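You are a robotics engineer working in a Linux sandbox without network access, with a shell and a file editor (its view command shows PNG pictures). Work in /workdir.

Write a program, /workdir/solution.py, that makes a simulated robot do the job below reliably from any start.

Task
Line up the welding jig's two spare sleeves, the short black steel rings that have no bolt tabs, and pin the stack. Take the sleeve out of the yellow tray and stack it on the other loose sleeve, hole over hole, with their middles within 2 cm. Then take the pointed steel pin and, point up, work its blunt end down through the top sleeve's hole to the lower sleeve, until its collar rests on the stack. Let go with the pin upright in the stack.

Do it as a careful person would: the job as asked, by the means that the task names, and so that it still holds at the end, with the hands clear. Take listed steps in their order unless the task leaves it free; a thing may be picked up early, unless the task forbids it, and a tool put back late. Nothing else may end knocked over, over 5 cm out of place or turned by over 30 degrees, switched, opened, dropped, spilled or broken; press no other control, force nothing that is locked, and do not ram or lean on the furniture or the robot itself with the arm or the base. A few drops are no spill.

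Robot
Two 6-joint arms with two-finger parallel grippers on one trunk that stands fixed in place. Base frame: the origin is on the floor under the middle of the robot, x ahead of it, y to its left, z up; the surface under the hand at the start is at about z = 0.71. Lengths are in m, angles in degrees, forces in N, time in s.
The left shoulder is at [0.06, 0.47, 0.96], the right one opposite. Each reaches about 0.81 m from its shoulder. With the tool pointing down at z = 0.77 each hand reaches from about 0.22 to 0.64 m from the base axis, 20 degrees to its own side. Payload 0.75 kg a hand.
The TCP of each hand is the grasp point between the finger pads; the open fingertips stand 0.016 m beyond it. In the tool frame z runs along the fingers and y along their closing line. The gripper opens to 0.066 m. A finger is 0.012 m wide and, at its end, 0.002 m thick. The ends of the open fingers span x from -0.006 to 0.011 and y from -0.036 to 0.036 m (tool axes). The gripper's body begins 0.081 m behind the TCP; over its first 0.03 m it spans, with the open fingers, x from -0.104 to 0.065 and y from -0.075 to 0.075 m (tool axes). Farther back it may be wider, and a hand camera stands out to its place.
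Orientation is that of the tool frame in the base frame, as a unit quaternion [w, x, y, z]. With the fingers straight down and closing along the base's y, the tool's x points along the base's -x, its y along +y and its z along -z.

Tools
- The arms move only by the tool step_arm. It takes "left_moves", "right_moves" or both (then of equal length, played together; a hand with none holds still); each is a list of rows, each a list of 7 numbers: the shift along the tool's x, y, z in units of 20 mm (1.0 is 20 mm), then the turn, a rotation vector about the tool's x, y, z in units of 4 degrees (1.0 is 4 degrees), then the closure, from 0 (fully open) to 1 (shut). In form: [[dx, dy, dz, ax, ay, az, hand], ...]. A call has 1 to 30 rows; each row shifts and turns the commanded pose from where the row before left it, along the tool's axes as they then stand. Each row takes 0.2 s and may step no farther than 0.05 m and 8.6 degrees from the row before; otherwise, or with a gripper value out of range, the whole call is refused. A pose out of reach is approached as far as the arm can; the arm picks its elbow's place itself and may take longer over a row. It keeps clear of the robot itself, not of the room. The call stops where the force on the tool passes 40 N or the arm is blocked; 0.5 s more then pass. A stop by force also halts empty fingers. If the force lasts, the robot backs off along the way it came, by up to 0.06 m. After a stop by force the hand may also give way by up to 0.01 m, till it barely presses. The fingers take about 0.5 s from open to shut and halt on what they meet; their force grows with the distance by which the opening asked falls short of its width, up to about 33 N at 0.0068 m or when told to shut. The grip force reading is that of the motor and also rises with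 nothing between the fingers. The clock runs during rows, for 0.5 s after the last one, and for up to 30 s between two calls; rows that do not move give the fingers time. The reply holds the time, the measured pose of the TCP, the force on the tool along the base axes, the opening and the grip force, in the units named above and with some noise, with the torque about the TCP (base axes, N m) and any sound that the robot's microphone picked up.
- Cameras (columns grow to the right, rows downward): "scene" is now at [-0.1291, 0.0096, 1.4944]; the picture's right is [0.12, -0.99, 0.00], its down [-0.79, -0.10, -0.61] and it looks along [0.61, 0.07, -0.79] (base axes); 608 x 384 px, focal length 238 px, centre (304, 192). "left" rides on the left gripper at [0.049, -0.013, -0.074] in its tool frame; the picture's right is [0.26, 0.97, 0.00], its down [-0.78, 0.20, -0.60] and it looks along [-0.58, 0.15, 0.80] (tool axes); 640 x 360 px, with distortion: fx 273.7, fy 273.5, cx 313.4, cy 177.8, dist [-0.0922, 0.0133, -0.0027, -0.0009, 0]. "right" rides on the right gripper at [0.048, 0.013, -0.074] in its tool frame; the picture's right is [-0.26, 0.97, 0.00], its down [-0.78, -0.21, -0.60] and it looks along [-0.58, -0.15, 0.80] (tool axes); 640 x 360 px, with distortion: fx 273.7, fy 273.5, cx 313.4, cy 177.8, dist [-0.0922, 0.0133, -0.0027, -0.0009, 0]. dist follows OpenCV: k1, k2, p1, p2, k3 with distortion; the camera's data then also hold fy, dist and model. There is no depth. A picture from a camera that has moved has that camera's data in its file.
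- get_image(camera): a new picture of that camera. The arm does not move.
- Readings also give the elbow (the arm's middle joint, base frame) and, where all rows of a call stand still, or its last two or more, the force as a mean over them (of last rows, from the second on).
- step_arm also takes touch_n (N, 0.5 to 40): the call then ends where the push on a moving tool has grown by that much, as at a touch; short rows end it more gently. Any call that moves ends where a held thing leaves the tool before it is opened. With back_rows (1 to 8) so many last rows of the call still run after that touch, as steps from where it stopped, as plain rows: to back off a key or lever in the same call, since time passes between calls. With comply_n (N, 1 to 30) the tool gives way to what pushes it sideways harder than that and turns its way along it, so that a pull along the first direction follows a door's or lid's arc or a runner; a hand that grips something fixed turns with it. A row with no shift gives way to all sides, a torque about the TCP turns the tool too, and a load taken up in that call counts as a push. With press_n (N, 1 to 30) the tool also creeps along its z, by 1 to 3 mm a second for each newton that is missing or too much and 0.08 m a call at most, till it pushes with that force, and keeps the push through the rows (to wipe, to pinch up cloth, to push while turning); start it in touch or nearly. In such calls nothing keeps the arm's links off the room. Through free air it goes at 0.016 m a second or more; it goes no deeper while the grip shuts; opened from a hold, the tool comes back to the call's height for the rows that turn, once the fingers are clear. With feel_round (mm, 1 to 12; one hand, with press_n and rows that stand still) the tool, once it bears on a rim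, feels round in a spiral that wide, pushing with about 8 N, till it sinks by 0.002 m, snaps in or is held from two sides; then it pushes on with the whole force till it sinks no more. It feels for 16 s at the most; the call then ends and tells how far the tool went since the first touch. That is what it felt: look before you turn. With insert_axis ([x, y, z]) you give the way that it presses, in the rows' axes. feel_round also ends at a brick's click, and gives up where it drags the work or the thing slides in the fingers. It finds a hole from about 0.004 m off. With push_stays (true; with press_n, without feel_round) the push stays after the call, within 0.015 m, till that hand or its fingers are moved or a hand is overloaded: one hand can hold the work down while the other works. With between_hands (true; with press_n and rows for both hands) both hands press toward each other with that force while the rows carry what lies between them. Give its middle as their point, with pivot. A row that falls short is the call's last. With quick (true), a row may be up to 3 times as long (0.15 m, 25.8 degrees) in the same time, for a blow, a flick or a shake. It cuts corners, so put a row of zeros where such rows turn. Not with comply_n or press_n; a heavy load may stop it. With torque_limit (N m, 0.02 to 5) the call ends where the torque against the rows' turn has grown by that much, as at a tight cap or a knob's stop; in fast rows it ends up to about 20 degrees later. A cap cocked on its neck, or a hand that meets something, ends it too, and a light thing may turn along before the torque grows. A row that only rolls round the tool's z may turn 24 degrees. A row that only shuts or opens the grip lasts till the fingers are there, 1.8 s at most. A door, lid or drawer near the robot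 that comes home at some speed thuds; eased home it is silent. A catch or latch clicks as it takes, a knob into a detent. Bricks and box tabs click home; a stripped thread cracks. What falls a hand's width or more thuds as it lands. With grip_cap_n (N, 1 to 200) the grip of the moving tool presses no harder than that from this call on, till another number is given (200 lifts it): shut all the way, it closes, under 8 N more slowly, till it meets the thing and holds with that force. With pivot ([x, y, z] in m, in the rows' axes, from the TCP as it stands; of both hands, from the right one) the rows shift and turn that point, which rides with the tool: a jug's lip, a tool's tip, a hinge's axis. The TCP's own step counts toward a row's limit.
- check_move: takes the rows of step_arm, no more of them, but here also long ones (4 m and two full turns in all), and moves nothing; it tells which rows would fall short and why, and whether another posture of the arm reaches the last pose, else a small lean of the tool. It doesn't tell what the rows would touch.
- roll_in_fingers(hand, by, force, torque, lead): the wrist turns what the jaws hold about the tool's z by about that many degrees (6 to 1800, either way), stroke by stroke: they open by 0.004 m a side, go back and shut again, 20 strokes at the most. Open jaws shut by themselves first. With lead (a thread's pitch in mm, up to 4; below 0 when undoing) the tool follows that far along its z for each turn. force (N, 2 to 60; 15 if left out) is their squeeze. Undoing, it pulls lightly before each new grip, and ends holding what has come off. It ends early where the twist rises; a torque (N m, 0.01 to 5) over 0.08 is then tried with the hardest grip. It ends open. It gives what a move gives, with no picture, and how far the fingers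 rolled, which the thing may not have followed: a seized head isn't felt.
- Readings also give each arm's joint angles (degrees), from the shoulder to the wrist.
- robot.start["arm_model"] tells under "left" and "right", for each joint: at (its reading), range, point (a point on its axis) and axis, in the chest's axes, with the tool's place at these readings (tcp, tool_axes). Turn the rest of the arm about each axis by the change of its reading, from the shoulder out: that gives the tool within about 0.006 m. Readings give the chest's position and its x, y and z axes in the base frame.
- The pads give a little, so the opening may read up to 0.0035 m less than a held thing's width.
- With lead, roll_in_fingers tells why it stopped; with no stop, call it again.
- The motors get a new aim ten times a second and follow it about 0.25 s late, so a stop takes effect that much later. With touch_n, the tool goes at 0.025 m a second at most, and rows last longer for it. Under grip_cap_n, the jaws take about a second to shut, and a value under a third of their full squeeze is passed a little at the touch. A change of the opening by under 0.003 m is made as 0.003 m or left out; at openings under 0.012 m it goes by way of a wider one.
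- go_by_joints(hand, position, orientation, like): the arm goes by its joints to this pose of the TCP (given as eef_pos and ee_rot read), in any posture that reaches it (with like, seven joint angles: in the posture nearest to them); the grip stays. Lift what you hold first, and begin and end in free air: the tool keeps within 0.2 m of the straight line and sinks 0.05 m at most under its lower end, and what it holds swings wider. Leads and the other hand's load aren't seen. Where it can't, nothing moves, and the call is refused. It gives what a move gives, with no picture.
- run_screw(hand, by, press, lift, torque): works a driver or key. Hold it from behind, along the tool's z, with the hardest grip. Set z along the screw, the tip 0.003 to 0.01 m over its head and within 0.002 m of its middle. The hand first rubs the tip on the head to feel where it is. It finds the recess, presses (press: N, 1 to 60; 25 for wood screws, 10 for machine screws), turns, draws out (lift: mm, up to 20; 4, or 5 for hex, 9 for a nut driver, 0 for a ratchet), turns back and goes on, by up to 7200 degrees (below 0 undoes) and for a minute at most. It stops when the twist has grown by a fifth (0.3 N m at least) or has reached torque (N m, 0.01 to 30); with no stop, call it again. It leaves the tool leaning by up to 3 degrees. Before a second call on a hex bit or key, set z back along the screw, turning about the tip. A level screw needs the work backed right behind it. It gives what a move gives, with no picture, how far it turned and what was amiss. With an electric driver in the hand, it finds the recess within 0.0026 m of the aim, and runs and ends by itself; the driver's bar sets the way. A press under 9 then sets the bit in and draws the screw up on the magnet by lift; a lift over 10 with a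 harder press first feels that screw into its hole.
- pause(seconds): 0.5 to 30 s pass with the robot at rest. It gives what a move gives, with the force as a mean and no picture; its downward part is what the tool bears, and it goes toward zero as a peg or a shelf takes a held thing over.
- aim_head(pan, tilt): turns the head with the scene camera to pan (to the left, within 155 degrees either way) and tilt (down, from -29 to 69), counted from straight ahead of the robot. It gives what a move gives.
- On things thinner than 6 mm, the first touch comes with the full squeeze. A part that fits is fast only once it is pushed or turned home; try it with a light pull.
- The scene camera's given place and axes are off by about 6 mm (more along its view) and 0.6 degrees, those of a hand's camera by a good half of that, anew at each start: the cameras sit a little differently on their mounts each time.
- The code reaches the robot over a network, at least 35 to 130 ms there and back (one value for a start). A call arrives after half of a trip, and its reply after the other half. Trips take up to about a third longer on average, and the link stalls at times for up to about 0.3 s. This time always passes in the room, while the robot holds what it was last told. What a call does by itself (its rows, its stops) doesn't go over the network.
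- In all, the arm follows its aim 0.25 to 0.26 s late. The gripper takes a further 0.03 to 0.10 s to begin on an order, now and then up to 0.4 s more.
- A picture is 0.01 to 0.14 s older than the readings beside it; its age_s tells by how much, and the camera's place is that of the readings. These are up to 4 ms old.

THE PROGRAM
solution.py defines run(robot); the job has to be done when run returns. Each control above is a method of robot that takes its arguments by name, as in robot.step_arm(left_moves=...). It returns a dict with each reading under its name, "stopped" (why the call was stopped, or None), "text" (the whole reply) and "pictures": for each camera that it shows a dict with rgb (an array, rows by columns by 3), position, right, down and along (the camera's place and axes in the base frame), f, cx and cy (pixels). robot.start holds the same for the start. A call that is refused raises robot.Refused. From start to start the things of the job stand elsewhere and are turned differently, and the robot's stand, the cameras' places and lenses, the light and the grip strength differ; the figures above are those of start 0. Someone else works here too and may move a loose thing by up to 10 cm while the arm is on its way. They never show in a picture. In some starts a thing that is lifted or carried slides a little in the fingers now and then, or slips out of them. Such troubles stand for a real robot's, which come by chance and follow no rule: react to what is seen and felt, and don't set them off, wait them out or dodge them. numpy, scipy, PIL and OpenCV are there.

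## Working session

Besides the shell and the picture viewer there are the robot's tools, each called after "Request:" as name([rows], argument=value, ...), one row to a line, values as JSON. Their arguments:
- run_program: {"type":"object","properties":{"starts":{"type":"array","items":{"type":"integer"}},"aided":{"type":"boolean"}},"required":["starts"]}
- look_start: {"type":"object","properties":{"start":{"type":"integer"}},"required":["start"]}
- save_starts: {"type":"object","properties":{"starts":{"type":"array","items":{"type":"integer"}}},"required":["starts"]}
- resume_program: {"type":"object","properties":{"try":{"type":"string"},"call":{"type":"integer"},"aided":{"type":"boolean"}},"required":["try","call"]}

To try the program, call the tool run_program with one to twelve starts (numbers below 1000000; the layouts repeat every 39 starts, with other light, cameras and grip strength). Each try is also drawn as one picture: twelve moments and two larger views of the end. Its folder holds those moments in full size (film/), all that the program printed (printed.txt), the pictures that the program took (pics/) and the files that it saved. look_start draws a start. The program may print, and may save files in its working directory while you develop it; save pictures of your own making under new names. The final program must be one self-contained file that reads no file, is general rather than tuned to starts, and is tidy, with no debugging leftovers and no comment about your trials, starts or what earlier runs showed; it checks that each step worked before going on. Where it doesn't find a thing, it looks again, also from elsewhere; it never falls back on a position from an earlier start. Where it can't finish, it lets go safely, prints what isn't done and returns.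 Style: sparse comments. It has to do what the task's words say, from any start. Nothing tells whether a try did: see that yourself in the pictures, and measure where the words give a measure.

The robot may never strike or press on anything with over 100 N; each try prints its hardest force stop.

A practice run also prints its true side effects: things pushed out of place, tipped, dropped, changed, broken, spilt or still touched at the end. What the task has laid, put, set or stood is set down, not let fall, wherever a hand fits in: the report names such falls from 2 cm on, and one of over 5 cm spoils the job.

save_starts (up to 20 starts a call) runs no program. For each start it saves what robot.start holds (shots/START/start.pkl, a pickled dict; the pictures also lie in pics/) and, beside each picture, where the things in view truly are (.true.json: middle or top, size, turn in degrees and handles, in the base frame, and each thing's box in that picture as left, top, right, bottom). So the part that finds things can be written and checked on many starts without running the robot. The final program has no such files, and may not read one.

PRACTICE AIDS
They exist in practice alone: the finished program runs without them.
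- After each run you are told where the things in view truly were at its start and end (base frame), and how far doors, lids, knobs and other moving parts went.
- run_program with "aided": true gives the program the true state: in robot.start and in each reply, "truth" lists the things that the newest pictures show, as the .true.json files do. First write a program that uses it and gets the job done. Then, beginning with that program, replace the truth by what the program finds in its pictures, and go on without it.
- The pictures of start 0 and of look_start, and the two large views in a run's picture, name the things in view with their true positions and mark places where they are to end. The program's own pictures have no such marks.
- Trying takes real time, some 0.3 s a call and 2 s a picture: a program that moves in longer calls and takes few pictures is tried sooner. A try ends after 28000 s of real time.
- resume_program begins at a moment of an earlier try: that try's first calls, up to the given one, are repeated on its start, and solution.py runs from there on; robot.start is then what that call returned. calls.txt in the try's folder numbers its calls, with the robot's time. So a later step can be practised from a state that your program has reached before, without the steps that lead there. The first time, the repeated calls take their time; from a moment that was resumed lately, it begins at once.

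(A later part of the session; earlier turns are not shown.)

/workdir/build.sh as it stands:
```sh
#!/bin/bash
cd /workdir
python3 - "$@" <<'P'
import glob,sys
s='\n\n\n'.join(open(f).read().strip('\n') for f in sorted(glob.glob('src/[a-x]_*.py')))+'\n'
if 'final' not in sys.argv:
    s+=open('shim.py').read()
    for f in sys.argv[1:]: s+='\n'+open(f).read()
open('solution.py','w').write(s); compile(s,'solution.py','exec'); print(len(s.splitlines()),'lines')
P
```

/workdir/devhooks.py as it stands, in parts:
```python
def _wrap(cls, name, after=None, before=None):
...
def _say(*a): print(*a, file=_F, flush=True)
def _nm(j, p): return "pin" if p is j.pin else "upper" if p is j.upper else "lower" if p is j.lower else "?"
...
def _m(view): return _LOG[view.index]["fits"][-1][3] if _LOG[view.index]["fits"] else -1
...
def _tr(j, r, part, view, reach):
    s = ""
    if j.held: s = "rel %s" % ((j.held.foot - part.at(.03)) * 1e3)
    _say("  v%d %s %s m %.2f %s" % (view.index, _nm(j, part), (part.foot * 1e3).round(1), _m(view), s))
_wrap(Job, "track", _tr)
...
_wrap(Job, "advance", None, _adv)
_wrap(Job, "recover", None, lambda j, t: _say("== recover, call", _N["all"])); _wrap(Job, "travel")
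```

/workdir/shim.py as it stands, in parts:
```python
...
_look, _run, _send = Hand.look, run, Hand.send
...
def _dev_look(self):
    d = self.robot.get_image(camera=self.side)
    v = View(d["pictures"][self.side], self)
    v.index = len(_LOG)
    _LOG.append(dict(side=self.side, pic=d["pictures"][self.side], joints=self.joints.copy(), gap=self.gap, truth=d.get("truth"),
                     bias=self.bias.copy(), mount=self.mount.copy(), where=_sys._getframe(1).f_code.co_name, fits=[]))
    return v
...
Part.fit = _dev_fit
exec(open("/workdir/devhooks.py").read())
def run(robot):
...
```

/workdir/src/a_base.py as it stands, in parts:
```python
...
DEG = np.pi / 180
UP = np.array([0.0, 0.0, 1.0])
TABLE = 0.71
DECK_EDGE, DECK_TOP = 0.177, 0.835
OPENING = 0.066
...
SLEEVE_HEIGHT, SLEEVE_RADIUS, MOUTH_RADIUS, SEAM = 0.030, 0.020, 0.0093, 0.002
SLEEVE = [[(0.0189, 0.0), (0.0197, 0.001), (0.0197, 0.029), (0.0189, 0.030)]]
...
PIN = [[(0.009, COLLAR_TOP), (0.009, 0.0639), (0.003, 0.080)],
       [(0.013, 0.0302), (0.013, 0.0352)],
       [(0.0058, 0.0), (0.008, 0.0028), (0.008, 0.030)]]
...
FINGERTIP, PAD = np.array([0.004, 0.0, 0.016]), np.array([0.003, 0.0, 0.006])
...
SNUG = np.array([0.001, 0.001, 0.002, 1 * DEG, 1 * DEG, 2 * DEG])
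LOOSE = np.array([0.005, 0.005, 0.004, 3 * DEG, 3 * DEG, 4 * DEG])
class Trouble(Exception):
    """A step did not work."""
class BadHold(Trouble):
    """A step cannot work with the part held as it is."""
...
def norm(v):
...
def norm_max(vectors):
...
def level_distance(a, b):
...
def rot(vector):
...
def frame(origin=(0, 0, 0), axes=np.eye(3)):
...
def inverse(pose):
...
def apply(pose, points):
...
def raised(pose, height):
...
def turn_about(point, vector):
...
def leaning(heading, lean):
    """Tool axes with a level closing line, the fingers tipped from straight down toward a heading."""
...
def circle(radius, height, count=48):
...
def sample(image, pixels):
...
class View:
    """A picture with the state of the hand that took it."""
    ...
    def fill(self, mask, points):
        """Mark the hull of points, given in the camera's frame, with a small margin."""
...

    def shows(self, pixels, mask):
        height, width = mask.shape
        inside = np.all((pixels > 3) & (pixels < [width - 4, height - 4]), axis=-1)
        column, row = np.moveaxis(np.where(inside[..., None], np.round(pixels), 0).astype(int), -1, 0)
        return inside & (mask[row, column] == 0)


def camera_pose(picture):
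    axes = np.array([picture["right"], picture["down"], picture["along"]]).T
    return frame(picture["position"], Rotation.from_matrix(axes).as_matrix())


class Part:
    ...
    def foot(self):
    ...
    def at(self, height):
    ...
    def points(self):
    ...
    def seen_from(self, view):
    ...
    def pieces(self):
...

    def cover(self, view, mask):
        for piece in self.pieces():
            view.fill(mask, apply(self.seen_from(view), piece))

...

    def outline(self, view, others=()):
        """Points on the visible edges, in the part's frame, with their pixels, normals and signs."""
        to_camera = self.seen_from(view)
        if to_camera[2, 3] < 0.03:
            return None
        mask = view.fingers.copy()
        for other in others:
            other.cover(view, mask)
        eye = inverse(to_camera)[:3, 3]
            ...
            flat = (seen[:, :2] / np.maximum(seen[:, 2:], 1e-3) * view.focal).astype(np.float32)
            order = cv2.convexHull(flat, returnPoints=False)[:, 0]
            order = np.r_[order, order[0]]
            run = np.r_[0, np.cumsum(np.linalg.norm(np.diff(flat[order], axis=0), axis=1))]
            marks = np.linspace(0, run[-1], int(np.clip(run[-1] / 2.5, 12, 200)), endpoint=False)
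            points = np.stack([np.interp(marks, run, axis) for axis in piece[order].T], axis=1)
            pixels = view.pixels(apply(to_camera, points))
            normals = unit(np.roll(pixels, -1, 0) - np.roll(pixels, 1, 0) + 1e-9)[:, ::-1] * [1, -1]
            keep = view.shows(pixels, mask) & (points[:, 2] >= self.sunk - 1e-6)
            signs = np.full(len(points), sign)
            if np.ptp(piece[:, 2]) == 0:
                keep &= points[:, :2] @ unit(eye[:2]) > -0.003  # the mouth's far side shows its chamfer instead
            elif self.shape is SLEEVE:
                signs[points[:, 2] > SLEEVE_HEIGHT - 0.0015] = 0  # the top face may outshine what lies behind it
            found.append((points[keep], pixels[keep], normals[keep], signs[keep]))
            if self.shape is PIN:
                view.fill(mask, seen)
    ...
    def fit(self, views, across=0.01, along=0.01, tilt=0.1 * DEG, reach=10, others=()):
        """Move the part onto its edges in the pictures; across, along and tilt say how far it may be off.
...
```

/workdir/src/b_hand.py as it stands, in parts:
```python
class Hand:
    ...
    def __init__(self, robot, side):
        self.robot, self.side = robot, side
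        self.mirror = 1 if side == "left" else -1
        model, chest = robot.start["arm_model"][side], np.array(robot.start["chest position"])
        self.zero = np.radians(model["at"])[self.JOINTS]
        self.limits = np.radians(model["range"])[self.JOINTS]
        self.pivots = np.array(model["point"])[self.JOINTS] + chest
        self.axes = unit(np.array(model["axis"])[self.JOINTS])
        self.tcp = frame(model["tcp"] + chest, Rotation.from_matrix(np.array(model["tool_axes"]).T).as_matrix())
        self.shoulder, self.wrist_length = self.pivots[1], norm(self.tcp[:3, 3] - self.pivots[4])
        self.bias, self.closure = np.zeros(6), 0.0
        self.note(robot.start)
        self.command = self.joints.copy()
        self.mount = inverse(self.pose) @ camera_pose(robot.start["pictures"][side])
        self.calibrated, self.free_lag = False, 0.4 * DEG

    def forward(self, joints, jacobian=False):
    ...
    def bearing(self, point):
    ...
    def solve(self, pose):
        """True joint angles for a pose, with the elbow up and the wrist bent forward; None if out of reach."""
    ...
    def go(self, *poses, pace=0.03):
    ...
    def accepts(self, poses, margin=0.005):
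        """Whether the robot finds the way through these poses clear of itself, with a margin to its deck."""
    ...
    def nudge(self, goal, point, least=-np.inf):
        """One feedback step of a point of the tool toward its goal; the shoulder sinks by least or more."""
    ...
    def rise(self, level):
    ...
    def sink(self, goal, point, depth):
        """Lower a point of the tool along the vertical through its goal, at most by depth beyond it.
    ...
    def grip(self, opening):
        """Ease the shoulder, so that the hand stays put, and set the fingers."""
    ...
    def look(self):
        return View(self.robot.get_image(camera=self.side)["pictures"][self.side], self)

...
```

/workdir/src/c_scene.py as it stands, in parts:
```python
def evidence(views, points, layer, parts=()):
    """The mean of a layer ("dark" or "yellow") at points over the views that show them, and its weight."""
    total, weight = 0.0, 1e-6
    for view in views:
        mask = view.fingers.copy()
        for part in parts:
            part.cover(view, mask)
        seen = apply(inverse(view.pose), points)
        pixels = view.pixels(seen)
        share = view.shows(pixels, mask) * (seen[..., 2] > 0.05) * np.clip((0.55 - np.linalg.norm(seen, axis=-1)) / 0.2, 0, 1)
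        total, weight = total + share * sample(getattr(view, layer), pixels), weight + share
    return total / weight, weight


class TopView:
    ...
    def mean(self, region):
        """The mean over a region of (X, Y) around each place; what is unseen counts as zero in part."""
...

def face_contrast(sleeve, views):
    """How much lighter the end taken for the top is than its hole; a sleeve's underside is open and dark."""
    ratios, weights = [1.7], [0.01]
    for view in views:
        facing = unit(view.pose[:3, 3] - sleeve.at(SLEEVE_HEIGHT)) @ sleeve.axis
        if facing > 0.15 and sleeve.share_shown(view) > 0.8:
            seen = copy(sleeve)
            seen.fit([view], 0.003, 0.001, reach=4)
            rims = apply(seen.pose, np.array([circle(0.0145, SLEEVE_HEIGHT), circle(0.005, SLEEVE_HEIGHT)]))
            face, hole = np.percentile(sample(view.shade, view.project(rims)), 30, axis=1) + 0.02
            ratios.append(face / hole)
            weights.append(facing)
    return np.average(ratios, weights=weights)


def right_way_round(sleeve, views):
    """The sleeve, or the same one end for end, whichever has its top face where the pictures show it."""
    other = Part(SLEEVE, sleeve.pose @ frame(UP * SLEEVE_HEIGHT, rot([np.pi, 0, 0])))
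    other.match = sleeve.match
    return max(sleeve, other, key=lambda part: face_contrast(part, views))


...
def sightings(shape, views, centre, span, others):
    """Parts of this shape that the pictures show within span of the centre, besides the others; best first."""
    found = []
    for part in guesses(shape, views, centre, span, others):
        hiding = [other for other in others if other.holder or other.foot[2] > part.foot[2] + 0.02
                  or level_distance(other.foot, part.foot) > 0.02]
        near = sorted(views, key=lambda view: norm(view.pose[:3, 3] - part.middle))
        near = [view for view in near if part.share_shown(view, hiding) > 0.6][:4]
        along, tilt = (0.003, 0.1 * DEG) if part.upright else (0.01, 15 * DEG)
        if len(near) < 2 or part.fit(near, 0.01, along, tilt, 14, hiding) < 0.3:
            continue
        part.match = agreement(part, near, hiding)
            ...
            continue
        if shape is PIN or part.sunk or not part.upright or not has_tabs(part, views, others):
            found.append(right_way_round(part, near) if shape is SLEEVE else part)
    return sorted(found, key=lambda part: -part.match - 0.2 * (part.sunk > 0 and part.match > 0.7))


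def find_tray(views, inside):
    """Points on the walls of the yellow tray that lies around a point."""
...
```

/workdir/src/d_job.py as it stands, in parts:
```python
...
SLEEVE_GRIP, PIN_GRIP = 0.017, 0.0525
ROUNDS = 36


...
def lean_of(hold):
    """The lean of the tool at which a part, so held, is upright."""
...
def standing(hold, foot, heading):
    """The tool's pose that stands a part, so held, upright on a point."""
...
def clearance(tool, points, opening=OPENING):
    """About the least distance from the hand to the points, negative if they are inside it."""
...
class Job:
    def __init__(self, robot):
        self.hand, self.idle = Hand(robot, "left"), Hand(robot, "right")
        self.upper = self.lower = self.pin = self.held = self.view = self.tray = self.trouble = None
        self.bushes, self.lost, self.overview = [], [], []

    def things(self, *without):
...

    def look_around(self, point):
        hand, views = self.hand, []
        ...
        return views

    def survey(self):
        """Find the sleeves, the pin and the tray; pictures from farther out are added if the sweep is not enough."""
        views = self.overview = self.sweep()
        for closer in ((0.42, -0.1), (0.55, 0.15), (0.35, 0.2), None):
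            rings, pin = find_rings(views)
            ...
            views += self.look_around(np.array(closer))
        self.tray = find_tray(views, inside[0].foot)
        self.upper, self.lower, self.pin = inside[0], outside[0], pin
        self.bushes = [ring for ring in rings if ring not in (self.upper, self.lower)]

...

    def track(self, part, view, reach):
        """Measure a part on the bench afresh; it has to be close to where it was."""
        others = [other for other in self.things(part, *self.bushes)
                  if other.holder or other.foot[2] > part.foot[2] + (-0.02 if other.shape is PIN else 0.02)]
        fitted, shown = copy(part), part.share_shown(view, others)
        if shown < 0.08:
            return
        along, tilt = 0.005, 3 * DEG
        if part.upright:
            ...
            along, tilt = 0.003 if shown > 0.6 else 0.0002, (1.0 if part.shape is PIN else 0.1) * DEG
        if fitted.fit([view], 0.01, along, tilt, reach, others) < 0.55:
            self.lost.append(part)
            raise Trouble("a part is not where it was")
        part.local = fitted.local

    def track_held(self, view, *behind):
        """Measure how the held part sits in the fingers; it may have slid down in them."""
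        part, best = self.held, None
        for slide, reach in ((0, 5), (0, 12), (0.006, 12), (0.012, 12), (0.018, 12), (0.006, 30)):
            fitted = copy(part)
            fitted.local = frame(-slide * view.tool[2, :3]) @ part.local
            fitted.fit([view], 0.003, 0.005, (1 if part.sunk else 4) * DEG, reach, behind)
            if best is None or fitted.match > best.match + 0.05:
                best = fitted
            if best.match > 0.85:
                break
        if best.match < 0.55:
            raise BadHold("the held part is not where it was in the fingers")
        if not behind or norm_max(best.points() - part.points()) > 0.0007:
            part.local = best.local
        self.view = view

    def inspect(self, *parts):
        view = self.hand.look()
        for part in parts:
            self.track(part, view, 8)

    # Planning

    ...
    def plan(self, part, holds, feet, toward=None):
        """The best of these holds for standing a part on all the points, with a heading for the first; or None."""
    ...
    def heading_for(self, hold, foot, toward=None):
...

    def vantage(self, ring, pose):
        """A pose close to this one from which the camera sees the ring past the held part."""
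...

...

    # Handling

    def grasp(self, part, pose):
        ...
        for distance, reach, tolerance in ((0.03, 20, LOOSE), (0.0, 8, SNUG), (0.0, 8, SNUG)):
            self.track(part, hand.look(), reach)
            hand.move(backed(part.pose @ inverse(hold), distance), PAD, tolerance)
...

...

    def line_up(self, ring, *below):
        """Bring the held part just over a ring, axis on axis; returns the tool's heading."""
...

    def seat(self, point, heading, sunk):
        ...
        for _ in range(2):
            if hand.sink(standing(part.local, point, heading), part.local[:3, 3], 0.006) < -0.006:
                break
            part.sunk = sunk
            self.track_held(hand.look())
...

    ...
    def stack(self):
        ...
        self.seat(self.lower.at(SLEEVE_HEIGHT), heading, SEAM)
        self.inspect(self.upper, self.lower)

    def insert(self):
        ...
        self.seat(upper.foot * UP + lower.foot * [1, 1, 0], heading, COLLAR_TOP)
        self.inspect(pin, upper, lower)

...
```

```bash
cd /workdir && cat > sub.py <<'P'
def sub(f,a,b,n=1):
    f={'a':'src/a_base.py','b':'src/b_hand.py','c':'src/c_scene.py','d':'src/d_job.py'}.get(f,f)
    s=open(f).read(); assert s.count(a)>=1,(f,a); open(f,'w').write(s.replace(a,b) if n==0 else s.replace(a,b,n))
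def between(f,a,b,new):
    f={'a':'src/a_base.py','b':'src/b_hand.py','c':'src/c_scene.py','d':'src/d_job.py'}.get(f,f)
    s=open(f).read(); i=s.index(a); j=s.index(b,i); open(f,'w').write(s[:i]+new+s[j:])
P
python3 - <<'P'
from sub import *
between('a','    def shows(self','\n\ndef camera_pose','''    def mask(self, parts):
        mask = self.fingers.copy()
        for part in parts:
            for piece in part.pieces():
                self.fill(mask, apply(part.seen_from(self), piece))
        return mask

    def shows(self, points, mask):
        """Which points, given in the camera's frame, are in the picture and not behind the mask or the robot's deck."""
        pixels, eye, rays = self.pixels(points), self.pose[:3, 3], points @ self.pose[:3, :3].T
        inside = np.all((pixels > 3) & (pixels < np.array(mask.shape[::-1]) - 4), axis=-1) & (points[..., 2] > 0.03)
        column, row = np.moveaxis(np.where(inside[..., None], np.round(pixels), 0).astype(int), -1, 0)
        to_deck = (DECK_TOP - eye[2]) / np.minimum(rays[..., 2], -1e-6)
        behind_deck = (to_deck > 0) & (to_deck < 1) & (eye[0] + to_deck * rays[..., 0] < DECK_EDGE + 0.003)
        return inside & (mask[row, column] == 0) & ~behind_deck
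''')
between('a','    def cover(self','    def outline','''    def hidden_by(self, parts):
        """Those of the parts that may hide this one: all but the rings that it stands in or on."""
        return [part for part in parts if part is not self and (
            part.holder or part.shape is PIN or level_distance(part.foot, self.foot) > 0.02 or part.foot[2] > self.foot[2] + 0.02)]

    def share_shown(self, view, others=()):
        return view.shows(apply(self.seen_from(view), np.vstack(self.pieces())), view.mask(others)).mean()

''')
sub('a','''        mask = view.fingers.copy()
        for other in others:
            other.cover(view, mask)
        eye = inverse(to_camera)[:3, 3]
''','''        mask, eye = view.mask(others), inverse(to_camera)[:3, 3]
''')
sub('a','view.shows(pixels, mask) & (points','view.shows(apply(to_camera, points), mask) & (points')
between('c','        mask = view.fingers.copy()','    return total / weight','''        seen = apply(inverse(view.pose), points)
        share = view.shows(seen, view.mask(parts)) * np.clip((0.55 - np.linalg.norm(seen, axis=-1)) / 0.2, 0, 1)
        total, weight = total + share * sample(getattr(view, layer), view.pixels(seen)), weight + share
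''')
sub('c','def face_contrast(sleeve, views):','def face_contrast(sleeve, views, others):')
sub('c','sleeve.share_shown(view) > 0.8','sleeve.share_shown(view, others) > 0.8')
sub('c','seen.fit([view], 0.003, 0.001, reach=4)','seen.fit([view], 0.003, 0.001, reach=4, others=others)')
sub('c','def right_way_round(sleeve, views):','def right_way_round(sleeve, views, others):')
sub('c','face_contrast(part, views))','face_contrast(part, views, others))')
sub('c','right_way_round(part, near)','right_way_round(part, near, hiding)')
between('c','        hiding = [other','        near = sorted','        hiding = part.hidden_by(others)\n')
sub('b','''        return View(self.robot.get_image(camera=self.side)["pictures"][self.side], self)''','''        self.view = View(self.robot.get_image(camera=self.side)["pictures"][self.side], self)
        return self.view''')
sub('b','self.calibrated, self.free_lag = False, 0.4 * DEG','self.calibrated, self.view, self.free_lag = False, None, 0.4 * DEG')
sub('shim.py','    v.index = len(_LOG)','    v.index = len(_LOG); self.view = v')
sub('d','self.held = self.view = self.tray = self.trouble = None','self.held = self.trouble = None\n        self.tray, self.far_limit = np.array([TABLE * UP]), 0.48')
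between('d','    def look_around','    def survey','''    def viewpoint(self, points, options):
        """Of these (cost, pose) options, the best for seeing the points that the hand can get to, or None."""
        view, ranked = copy(self.hand.view), []
        mask = view.mask([self.held] if self.held else [])
        for cost, pose in options:
            view.pose = pose @ self.hand.mount
            ranked.append((cost - view.shows(apply(inverse(view.pose), points), mask).mean(), len(ranked), pose))
        return next((pose for cost, _, pose in sorted(ranked)
                     if cost < -0.1 and self.clear([pose]) and self.hand.accepts([pose], 0.01) and self.way_to(pose)), None)

    def look_around(self, point):
        """Pictures of the bench around a point, from as many sides as the hand gets to."""
        hand, views = self.hand, [self.hand.look()]
        area = point * [1, 1, 0] + np.vstack([circle(radius, TABLE + 0.02, 12) for radius in (0.02, 0.05, 0.1)])
        for heading in hand.bearing(point) + np.arange(150, -151, -60) * DEG * hand.mirror:
            way = np.array([np.cos(heading), np.sin(heading)])
            poses = [frame([*point[:2] - back * way, TABLE + 0.14], leaning(heading, lean * DEG))
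                     for back, lean in product((0.0, 0.06, 0.12, 0.18), (-10, 5, 20, 35))]
            pose = self.viewpoint(area, [(level_distance(pose[:3, 3], point), pose) for pose in poses
                                         if DECK_EDGE + 0.04 < pose[0, 3] < self.far_limit])
            if pose is not None:
                self.travel(pose)
                views.append(hand.look())
        return views

''')
sub('d','((0.42, -0.1), (0.55, 0.15), (0.35, 0.2), None)','((0.42, -0.1, TABLE), (0.55, 0.15, TABLE), (0.33, 0.2, TABLE), None)')
sub('d','''        self.tray = find_tray(views, inside[0].foot)
''','''        self.tray, self.far_limit = find_tray(views, inside[0].foot), pin.foot[0] + 0.05  # the jig rises behind the pin
''')
between('d','    def track(self','        along, tilt = 0.005','''    def track(self, part, view, reach):
        """Measure a part on the bench afresh, and tell whether it is close to where it was."""
        fitted, others = copy(part), part.hidden_by(self.things())
        shown = part.share_shown(view, others)
        if shown < 0.08:
            return True
''')
sub('d','''        if fitted.fit([view], 0.01, along, tilt, reach, others) < 0.55:
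            self.lost.append(part)
            raise Trouble("a part is not where it was")
        part.local = fitted.local
''','''        if fitted.fit([view], 0.01, along, tilt, reach, others) > 0.5:
            part.local = fitted.local
        return fitted.match > 0.5

    def follow(self, view, reach, part, *beneath):
        """Track a part, which has to be seen, and the ones that bear it."""
        if not self.track(part, view, reach):
            self.lost.append(part)
            raise Trouble("a part is not where it was")
        for other in beneath:
            self.track(other, view, 8)
''')
between('d','    def track_held','    # Planning','''    def track_held(self, view, *behind):
        """Measure how the held part sits in the fingers; it may have slid down or swung in them."""
        part, best = self.held, None
        slides = [(frame(-depth * view.tool[2, :3]), reach) for depth, reach in SLIDES]
        swings = [(turn_about(PAD, [0, angle * DEG, 0]), 20) for angle in range(20, 360, 20)]
        for moves, enough in ((slides, 0.5), (swings, 0.65)):
            for move, reach in moves:
                fitted = copy(part)
                fitted.local = move @ part.local
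                fitted.fit([view], 0.003, 0.005, (1 if part.sunk else 4) * DEG, reach, behind)
                if best is None or fitted.match > best.match + 0.05:
                    best = fitted
                if best.match > 0.85:
                    break
            if best.match > enough:
                if not behind or norm_max(best.points() - part.points()) > 0.0007:
                    part.local = best.local
                return
        raise BadHold("the held part is not where it was in the fingers")

''')
sub('d','ROUNDS = 36\n','SLIDES = [(0, 5), (0, 12), (0.006, 12), (0.012, 12), (0.018, 12), (0.006, 30)]  # depth, and search width in pixels\nROUNDS = 36\n')
between('d','    def vantage','    # Handling','''    def clear(self, poses):
        """Whether the hand and its load keep clear of everything in these poses."""
        load = apply(self.held.local, np.vstack(self.held.pieces())[::4]) if self.held else FINGERTIP[None]
        carried, obstacles = np.vstack([apply(pose, load) for pose in poses]), self.obstacles()
        floor = np.where(carried[:, 0] < DECK_EDGE + 0.012, DECK_TOP + 0.02, TABLE + 0.05)
        return (np.all(carried[:, 2] > floor) and cdist(carried, obstacles).min() > 0.016
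                and min(clearance(pose, obstacles) for pose in poses) > 0.015)

    def way_to(self, goal):
        """The poses over start and goal of the lowest way that clears everything, or None."""
        hand = self.hand
        for level in TABLE + np.arange(0.14 if self.lost or not self.pin else 0.07, 0.29, 0.015):
            poses = [raised(pose, max(level - pose[2, 3], 0)) for pose in (hand.pose, goal)]
            ends = [hand.solve(pose) for pose in poses]
            if (all(joints is not None for joints in ends) and self.clear([hand.forward(q) for q in np.linspace(*ends, 24)])
                    and hand.accepts(poses + [goal])):
                return poses
        return None

    def travel(self, goal):
        poses = self.way_to(goal)
        if not poses:
            raise Trouble("there is no clear way")
        self.hand.move(poses[0])
        self.hand.go(poses[1], goal, pace=0.02 if self.held else 0.03)

''')
sub('d','self.track(part, hand.look(), reach)','self.follow(hand.look(), reach, part)')
between('d','    def line_up','            if gap:','''    def line_up(self, ring, *beneath):
        """Bring the held part just over a ring, axis on axis; returns the tool's heading."""
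        hand, part = self.hand, self.held
        heading = self.heading_for(part.local, ring.at(SLEEVE_HEIGHT))
        over = standing(part.local, ring.at(SLEEVE_HEIGHT + 0.035), heading)
        shifts = [rot(UP * heading) @ [-back, side, 0] for back, side in product((0, 0.02, 0.04, 0.06), np.arange(-4, 5) * 0.02)]
        vantage = self.viewpoint(ring.points(), [(2 * norm(shift), frame(shift) @ over) for shift in shifts])
        if vantage is None:
            raise BadHold("the ring cannot be seen past the held part")
        self.travel(vantage)
        for gap, reach, tolerance in ((0.016, 20, LOOSE), (0.006, 10, SNUG), (None, 6, None)):
            view = hand.look()
            self.track_held(view, *([ring] if part.shape is SLEEVE else []))
            self.follow(view, reach, ring, *beneath)
''')
sub('d','''            if hand.sink(standing(part.local, point, heading), part.local[:3, 3], 0.006) < -0.006:
                break
''','''            goal = standing(part.local, point, heading)
            height = hand.sink(goal, part.local[:3, 3], 0.006)
            if height < -0.006:
                break
            hand.nudge(raised(goal, height), part.local[:3, 3])
''')
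sub('d','self.inspect(self.upper, self.lower)','self.follow(self.hand.look(), 8, self.upper, self.lower)')
sub('d','self.inspect(pin, upper, lower)','self.follow(self.hand.look(), 8, pin, upper, lower)')
sub('devhooks.py','''    _say("  v%d %s %s m %.2f %s" % (view.index, _nm(j, part), (part.foot * 1e3).round(1), _m(view), s))''','''    _say("  v%d %s %s m %.2f %s%s" % (view.index, _nm(j, part), (part.foot * 1e3).round(1), _m(view), s, "" if r else " MISS"))''')
sub('devhooks.py','''_wrap(Job, "travel")''','''_wrap(Job, "travel"); _wrap(Job, "let_go", None, lambda j: _say("    let go at", j.held.foot * 1e3, j.held.axis))''')
P
grep -n "cover\|\.shows(\|self\.view\|inspect\|vantage" src/*; python3 t29.py 025
```

```text
src/a_base.py:279:        return view.shows(apply(self.seen_from(view), np.vstack(self.pieces())), view.mask(others)).mean()
src/a_base.py:303:            keep = view.shows(apply(to_camera, points), mask) & (points[:, 2] >= self.sunk - 1e-6)
src/b_hand.py:21:        self.calibrated, self.view, self.free_lag = False, None, 0.4 * DEG
src/b_hand.py:197:        self.view = View(self.robot.get_image(camera=self.side)["pictures"][self.side], self)
src/b_hand.py:198:        return self.view
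src/c_scene.py:6:        share = view.shows(seen, view.mask(parts)) * np.clip((0.55 - np.linalg.norm(seen, axis=-1)) / 0.2, 0, 1)
src/d_job.py:83:            ranked.append((cost - view.shows(apply(inverse(view.pose), points), mask).mean(), len(ranked), pose))
src/d_job.py:95:            pose = self.viewpoint(area, [(level_distance(pose[:3, 3], point), pose) for pose in poses
src/d_job.py:327:        vantage = self.viewpoint(ring.points(), [(2 * norm(shift), frame(shift) @ over) for shift in shifts])
src/d_job.py:328:        if vantage is None:
src/d_job.py:330:        self.travel(vantage)
src/d_job.py:427:    def recover(self, trouble):
src/d_job.py:460:            job.attempt(job.recover, job.trouble)
025_start0 3.3s [[523, 184], [322, 232], [340, -84], [523, 104], [523, 184], [526, -273]] 0.77 | 18 -92 room 16 | 22 -32 room 10 3.7s spot [0.33 0.07]
025_start11 3.5s [[425, 124], [225, 177], [336, -17], [423, 44], [424, 124]] 0.69 | 14 -1 room 11 | 18 -43 room 9 3.7s spot [ 0.33 -0.12]
025_start13 2.9s [[424, 74], [224, 127], [219, -86], [422, -6], [423, 74]] 0.79 | 14 -4 room 8 | 22 -47 room 9 3.3s spot [ 0.33 -0.05]
025_start17 3.3s [[483, 179], [283, 228], [276, 43], [483, 98], [482, 179], [481, -278]] 0.76 | 14 -97 room 20 | 22 -35 room 10 4.9s spot [0.37 0.07]
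025_start19 3.5s [[431, 132], [231, 182], [346, -158], [431, 52], [431, 132]] 0.69 | 38 -119 room 2 | 38 -2 room 8 2.7s spot [0.33 0.02]
025_start2 3.3s [[432, 125], [232, 177], [311, -148], [431, 45], [432, 125]] 0.69 | 30 -120 room 7 | 34 -13 room 11 3.0s spot [0.33 0.02]
025_start23 2.4s [[628, 189], [425, 236], [420, -54], [628, 108], [627, 189]] 0.78 | 22 -3 room 13 | 26 -26 room 10 3.1s spot [0.4  0.06]
025_start28 2.9s [[483, 131], [284, 179], [343, -165], [483, 51], [483, 131]] 0.68 | 38 -122 room 2 | 42 1 room 9 3.1s spot [0.33 0.02]
025_start30 3.5s [[582, 29], [382, 79], [366, -137], [582, 29], [581, -51]] 0.81 | 34 -0 room 6 | 38 -40 room 10 2.3s spot [ 0.45 -0.08]
025_start36 2.5s [[580, 214], [380, 269], [499, -52], [577, 134], [578, 214], [563, -241]] 0.80 | 34 -92 room 5 | 38 4 room 9 3.1s spot [0.34 0.08]
025_start5 4.1s [[469, 171], [271, 224], [409, -65], [467, 92], [469, 171]] 0.67 | 22 -109 room 13 | 26 -16 room 10 3.7s spot [0.33 0.07]
025_start6 3.6s [[542, 91], [341, 138], [474, -97], [542, 90], [543, 11]] 0.84 | 42 0 room 2 | 42 -8 room 9 2.9s spot [ 0.33 -0.02]
```

```bash
cd /workdir && cat > exp9.py <<'P'
KINDS = eval(open("/workdir/kinds.txt").read())
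def experiment(robot):
    seed = int(abs(robot.start["left_eef_pos"][0] * 1e4) + abs(robot.start["right_eef_pos"][1] * 1e8)) + KINDS.get("seed", 0)
    rng = np.random.default_rng(seed)
    todo = {p: KINDS[p][rng.integers(len(KINDS[p]))] for p in ("upper", "pin")}
    print(todo); _say(todo)
    line_up, survey = Job.line_up, Job.survey
    def surveyed(job):
        survey(job)
        job.from_ = {"upper": job.upper.foot, "pin": job.pin.foot}
        if todo["upper"] == "relay":
            hand, low = job.hand, job.lower
            al = Job.allowed
            Job.allowed = lambda j, pose: al(j, pose) and not (j.hand is hand and level_distance(pose[:3, 3], low.foot) < 0.04)
            st = Job.strain
            Job.strain = lambda j, pose, *a: None if j.hand is hand and level_distance(pose[:3, 3], low.foot) < 0.04 else st(j, pose, *a)
    Job.survey = surveyed
    def sabotage(job, ring, *a):
        hand, part = job.hand, job.held
        name = _nm(job, part); kind, todo[name] = todo[name], None
        if kind == "bad": raise BadHold("pretended")
        if kind in ("drop", "tilt"):
            a0 = job.from_[name]
            for _ in range(20):
                spot = a0 + (job.lower.foot - a0) * rng.uniform(0.0 if name == "upper" else 0.15, 0.8)
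                f = job.plan(part, [part.local], [spot + .05 * UP])
                if f: break
            pose = standing(part.local, spot + 0.055 * UP, f[1]); job.travel(pose)
            if kind == "tilt":
                for _ in range(30):
                    p = frame(hand.pose[:3, 3], rot(UP * f[1]) @ rot([rng.uniform(-.5, .5), 0, 0]) @ leaning(0, lean_of(part.local) - rng.uniform(20, 50) * DEG))
                    if hand.solve(p) is not None and hand.accepts([p], .012): hand.go(p); break
            hand.grip(OPENING); pose = hand.pose; hand.rise(TABLE + .13); hand.grip(0)
            t = [(t["name"], t["centre"], t.get("tilt")) for t in hand.robot.get_image(camera="scene")["truth"] if t["name"] in ("spare bush", "locating pin")]
            _say("dropped", name, t)
            raise Trouble("pretended slip")
        return line_up(job, ring, *a)
    Job.line_up = sabotage
    _run(robot)
P
echo '{"upper":["tilt"],"pin":["tilt","drop"]}' > kinds.txt; ./build.sh exp9.py
```

```text
1366 lines
```

Request:
run_program(starts=[13,3,20,16,25,33], aided=true)

```text
start 13: the program ran to its end; ended at 226 s after 352 calls; force stops 0; side effects: spare bush tipped; picture: runs/027_start13/film.png
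truly, at the start (base frame, m): spare bush middle [0.23, 0.13, 0.729], turned -90.0 degrees; spare bush middle [0.228, -0.082, 0.725], turned -116.0 degrees; locating pin middle [0.43, 0.08, 0.75], turned -90.0 degrees; shim middle [0.4, -0.315, 0.711], turned -65.0 degrees; pin tray middle [0.25, 0.13, 0.727], turned -90.0 degrees; front right hand clamp middle [0.673, -0.169, 1.195], turned to -0.0 degrees (shut 0.0, open 75.0); shim middle [0.51, -0.375, 0.712], turned -125.0 degrees; gusset bracket middle [0.55, 0.1, 0.728], turned -78.0 degrees
truly, at the end (base frame, m): spare bush middle [0.317, 0.19, 0.734], turned -158.0 degrees; spare bush middle [0.228, -0.082, 0.725], turned -116.0 degrees; locating pin middle [0.43, 0.08, 0.75], turned -90.0 degrees; shim middle [0.4, -0.315, 0.711], turned -65.0 degrees; shim middle [0.51, -0.375, 0.712], turned -125.0 degrees; gusset bracket middle [0.45, 0.64, 0.758], turned -90.0 degrees; pin tray middle [0.251, 0.146, 0.727], turned -90.0 degrees
truly, parts that move: front right hand clamp turns from 0 (shut) to 75 (open) degrees: -0 at the start, -0 to -0 on the way, -0 at the end
{'upper': 'tilt', 'pin': 'tilt'}
advance: pretended slip
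advance: neither hand can grip the part
advance: neither hand can grip the part
advance: neither hand can grip the part
advance: neither hand can grip the part
advance: neither hand can grip the part
advance: neither hand can grip the part
advance: neither hand can grip the part
advance: neither hand can grip the part
advance: neither hand can grip the part
advance: neither hand can grip the part
advance: neither hand can grip the part
advance: neither hand can grip the part
advance: neither hand can grip the part
advance: neither hand can grip the part
advance: neither hand can grip the part
advance: neither hand can grip the part
Not done: the sleeves are neither stacked nor pinned.

start 3: the program ran to its end; ended at 576 s after 578 calls; force stops 0; side effects: pin tipped; pin was dropped, not set down; picture: runs/027_start3/film.png
truly, at the start (base frame, m): spare bush middle [0.28, 0.18, 0.729], turned -90.0 degrees; spare bush middle [0.379, 0.036, 0.725], turned 108.0 degrees; locating pin middle [0.48, 0.13, 0.75], turned -90.0 degrees; shim middle [0.45, -0.265, 0.711], turned -65.0 degrees; pin tray middle [0.3, 0.18, 0.727], turned -90.0 degrees; gusset bracket middle [0.6, 0.15, 0.728], turned -78.0 degrees; shim middle [0.56, -0.325, 0.712], turned -125.0 degrees; gusset bracket middle [0.5, 0.69, 0.758], turned -90.0 degrees; front right hand clamp middle [0.723, -0.119, 1.195], turned to -0.0 degrees (shut 0.0, open 75.0)
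truly, at the end (base frame, m): spare bush middle [0.38, 0.035, 0.755], turned -132.0 degrees; spare bush middle [0.379, 0.036, 0.725], turned 108.0 degrees; locating pin middle [0.509, 0.079, 0.722], turned -108.0 degrees; shim middle [0.45, -0.265, 0.711], turned -65.0 degrees; pin tray middle [0.31, 0.177, 0.727], turned -88.0 degrees; shim middle [0.56, -0.325, 0.712], turned -125.0 degrees; gusset bracket middle [0.5, 0.69, 0.758], turned -90.0 degrees
truly, parts that move: front right hand clamp turns from 0 (shut) to 75 (open) degrees: -0 at the start, -0 to -0 on the way, -0 at the end
{'upper': 'tilt', 'pin': 'drop'}
advance: pretended slip
advance: pretended slip
advance: neither hand can grip the part
advance: neither hand can grip the part
advance: neither hand can grip the part
advance: neither hand can grip the part
advance: neither hand can grip the part
advance: neither hand can grip the part
advance: neither hand can grip the part
advance: neither hand can grip the part
advance: neither hand can grip the part
advance: neither hand can grip the part
advance: neither hand can grip the part
Not done: the pin is not in the stack.

start 20: the program ran to its end; ended at 768 s after 742 calls; force stops 7, the hardest at 52 N; side effects: none; picture: runs/027_start20/film.png
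truly, at the start (base frame, m): spare bush middle [0.33, 0.18, 0.729], turned -90.0 degrees; spare bush middle [0.41, 0.067, 0.725], turned 176.0 degrees; locating pin middle [0.53, 0.13, 0.75], turned -90.0 degrees; pin tray middle [0.35, 0.18, 0.727], turned -90.0 degrees; shim middle [0.5, -0.265, 0.711], turned -65.0 degrees
truly, at the end (base frame, m): spare bush middle [0.325, 0.021, 0.725], turned -13.0 degrees; spare bush middle [0.404, 0.073, 0.725], turned 177.0 degrees; locating pin middle [0.325, 0.022, 0.75], turned -121.0 degrees; pin tray middle [0.349, 0.185, 0.727], turned -91.0 degrees; shim middle [0.5, -0.265, 0.711], turned -65.0 degrees; gusset bracket middle [0.65, 0.15, 0.728], turned -78.0 degrees; shim middle [0.61, -0.325, 0.712], turned -125.0 degrees
{'upper': 'tilt', 'pin': 'drop'}
advance: pretended slip
advance: the left arm did not get there: stopped in row 3 (left hand): the force on the tool passed its limit at 51 N (the readings are from after the stop); the commanded pose is now the measured one
advance: the left arm did not get there: stopped in row 3 (left hand): the force on the tool passed its limit at 52 N (the readings are from after the stop); the commanded pose is now the measured one
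advance: the left arm did not get there: stopped in row 4 (left hand): the force on the tool passed its limit at 48 N (the readings are from after the stop); the commanded pose is now the measured one
advance: the left arm did not get there: stopped in row 4 (left hand): the force on the tool passed its limit at 49 N (the readings are from after the stop); the commanded pose is now the measured one
advance: the left arm did not get there: stopped in row 4 (left hand): the force on the tool passed its limit at 46 N (the readings are from after the stop); the commanded pose is now the measured one
advance: the left arm did not get there: stopped in row 3 (left hand): the force on the tool passed its limit at 45 N (the readings are from after the stop); the commanded pose is now the measured one
advance: the left arm did not get there: stopped in row 4 (left hand): the force on the tool passed its limit at 47 N (the readings are from after the stop); the commanded pose is now the measured one
advance: pretended slip
advance: a part was not found again
advance: a part was not found again
Done: the sleeves are stacked and pinned.

start 16: the program ran to its end; ended at 705 s after 669 calls; force stops 0; side effects: none; picture: runs/027_start16/film.png
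truly, at the start (base frame, m): spare bush middle [0.33, 0.23, 0.729], turned -90.0 degrees; spare bush middle [0.434, -0.074, 0.725], turned 101.0 degrees; locating pin middle [0.53, 0.18, 0.75], turned -90.0 degrees; pin tray middle [0.35, 0.23, 0.727], turned -90.0 degrees; shim middle [0.5, -0.215, 0.711], turned -65.0 degrees; gusset bracket middle [0.65, 0.2, 0.728], turned -78.0 degrees; shim middle [0.61, -0.275, 0.712], turned -125.0 degrees
truly, at the end (base frame, m): spare bush middle [0.364, 0.107, 0.725], turned 10.0 degrees; spare bush middle [0.438, -0.083, 0.725], turned 95.0 degrees; locating pin middle [0.364, 0.108, 0.75], turned -67.0 degrees; pin tray middle [0.349, 0.232, 0.727], turned -89.0 degrees; gusset bracket middle [0.65, 0.2, 0.728], turned -78.0 degrees; shim middle [0.5, -0.215, 0.711], turned -65.0 degrees; shim middle [0.61, -0.275, 0.712], turned -125.0 degrees
truly, parts that move: front right hand clamp turns from 0 (shut) to 75 (open) degrees: -0 at the start, -0 to -0 on the way, -0 at the end
{'upper': 'tilt', 'pin': 'drop'}
advance: the left arm did not get there: stopped in row 13 (left hand): the held thing left the tool; the commanded pose is now the measured one
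advance: pretended slip
advance: the left arm did not get there: stopped in row 13 (left hand): the held thing left the tool; the commanded pose is now the measured one
Done: the sleeves are stacked and pinned.

start 25: the program ran to its end; ended at 589 s after 563 calls; force stops 7, the hardest at 51 N; side effects: pin tipped; picture: runs/027_start25/film.png
truly, at the start (base frame, m): spare bush middle [0.33, 0.18, 0.729], turned -90.0 degrees; spare bush middle [0.421, -0.009, 0.725], turned -154.0 degrees; locating pin middle [0.53, 0.13, 0.75], turned -90.0 degrees; pin tray middle [0.35, 0.18, 0.727], turned -90.0 degrees; gusset bracket middle [0.65, 0.15, 0.728], turned -78.0 degrees; shim middle [0.5, -0.265, 0.711], turned -65.0 degrees
truly, at the end (base frame, m): spare bush middle [0.421, -0.009, 0.755], turned -155.0 degrees; spare bush middle [0.421, -0.009, 0.725], turned -154.0 degrees; locating pin middle [0.582, 0.023, 0.722], turned -116.0 degrees; pin tray middle [0.35, 0.18, 0.727], turned -90.0 degrees; shim middle [0.5, -0.265, 0.711], turned -65.0 degrees; shim middle [0.61, -0.325, 0.712], turned -125.0 degrees
{'upper': 'tilt', 'pin': 'tilt'}
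advance: the left arm did not get there: stopped in row 4 (left hand): the held thing left the tool; the commanded pose is now the measured one
advance: the left arm did not get there: stopped in row 4 (left hand): the held thing left the tool; the commanded pose is now the measured one
advance: pretended slip
advance: the left arm did not get there: stopped in row 3 (left hand): the force on the tool passed its limit at 40 N (the readings are from after the stop); the commanded pose is now the measured one
advance: the left arm did not get there: stopped in row 3 (left hand): the force on the tool passed its limit at 40 N (the readings are from after the stop); the commanded pose is now the measured one
advance: the left arm did not get there: stopped in row 4 (left hand): the force on the tool passed its limit at 40 N (the readings are from after the stop); the commanded pose is now the measured one
advance: the left arm did not get there: stopped in row 4 (left hand): the force on the tool passed its limit at 40 N (the readings are from after the stop); the commanded pose is now the measured one
advance: a pose is out of the left arm's reach
advance: the left arm did not get there: stopped in row 2 (left hand): the force on the tool passed its limit at 51 N (the readings are from after the stop); the commanded pose is now the measured one
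advance: the left arm did not get there: stopped in row 3 (left hand): the force on the tool passed its limit at 44 N (the readings are from after the stop); the commanded pose is now the measured one
advance: the left arm did not get there: stopped in row 2 (left hand): the force on the tool passed its limit at 40 N (the readings are from after the stop); the commanded pose is now the measured one
advance: the left arm did not get there: stopped in row 7 (left hand): the held thing left the tool; the commanded pose is now the measured one
advance: neither hand can grip the part
advance: neither hand can grip the part
advance: neither hand can grip the part
Not done: the pin is not in the stack.

start 33: the program ran to its end; ended at 696 s after 806 calls; force stops 0; side effects: pin tipped; picture: runs/027_start33/film.png
truly, at the start (base frame, m): spare bush middle [0.38, 0.28, 0.729], turned -90.0 degrees; spare bush middle [0.352, -0.008, 0.725], turned 172.0 degrees; locating pin middle [0.58, 0.23, 0.75], turned -90.0 degrees; pin tray middle [0.4, 0.28, 0.727], turned -90.0 degrees; shim middle [0.55, -0.165, 0.711], turned -65.0 degrees; shim middle [0.66, -0.225, 0.712], turned -125.0 degrees; gusset bracket middle [0.7, 0.25, 0.728], turned -78.0 degrees
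truly, at the end (base frame, m): spare bush middle [0.352, -0.01, 0.755], turned 122.0 degrees; spare bush middle [0.352, -0.008, 0.725], turned 172.0 degrees; locating pin middle [0.361, 0.102, 0.722], turned 8.0 degrees; pin tray middle [0.401, 0.279, 0.727], turned -90.0 degrees; shim middle [0.55, -0.165, 0.711], turned -65.0 degrees; gusset bracket middle [0.7, 0.25, 0.728], turned -78.0 degrees
{'upper': 'tilt', 'pin': 'tilt'}
advance: pretended slip
advance: pretended slip
advance: no posture of the arm reaches the place
recover: no posture of the arm reaches the place
recover: no posture of the arm reaches the place
recover: no posture of the arm reaches the place
recover: no posture of the arm reaches the place
recover: no posture of the arm reaches the place
recover: no posture of the arm reaches the place
recover: no posture of the arm reaches the place
recover: no posture of the arm reaches the place
recover: no posture of the arm reaches the place
recover: no posture of the arm reaches the place
recover: no posture of the arm reaches the place
recover: no posture of the arm reaches the place
recover: no posture of the arm reaches the place
recover: no posture of the arm reaches the place
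recover: no posture of the arm reaches the place
recover: no posture of the arm reaches the place
recover: no posture of the arm reaches the place
recover: no posture of the arm reaches the place
recover: no posture of the arm reaches the place
recover: no posture of the arm reaches the place
recover: no posture of the arm reaches the place
put_aside: no posture of the arm reaches the place
Not done: the pin is not in the stack.
```

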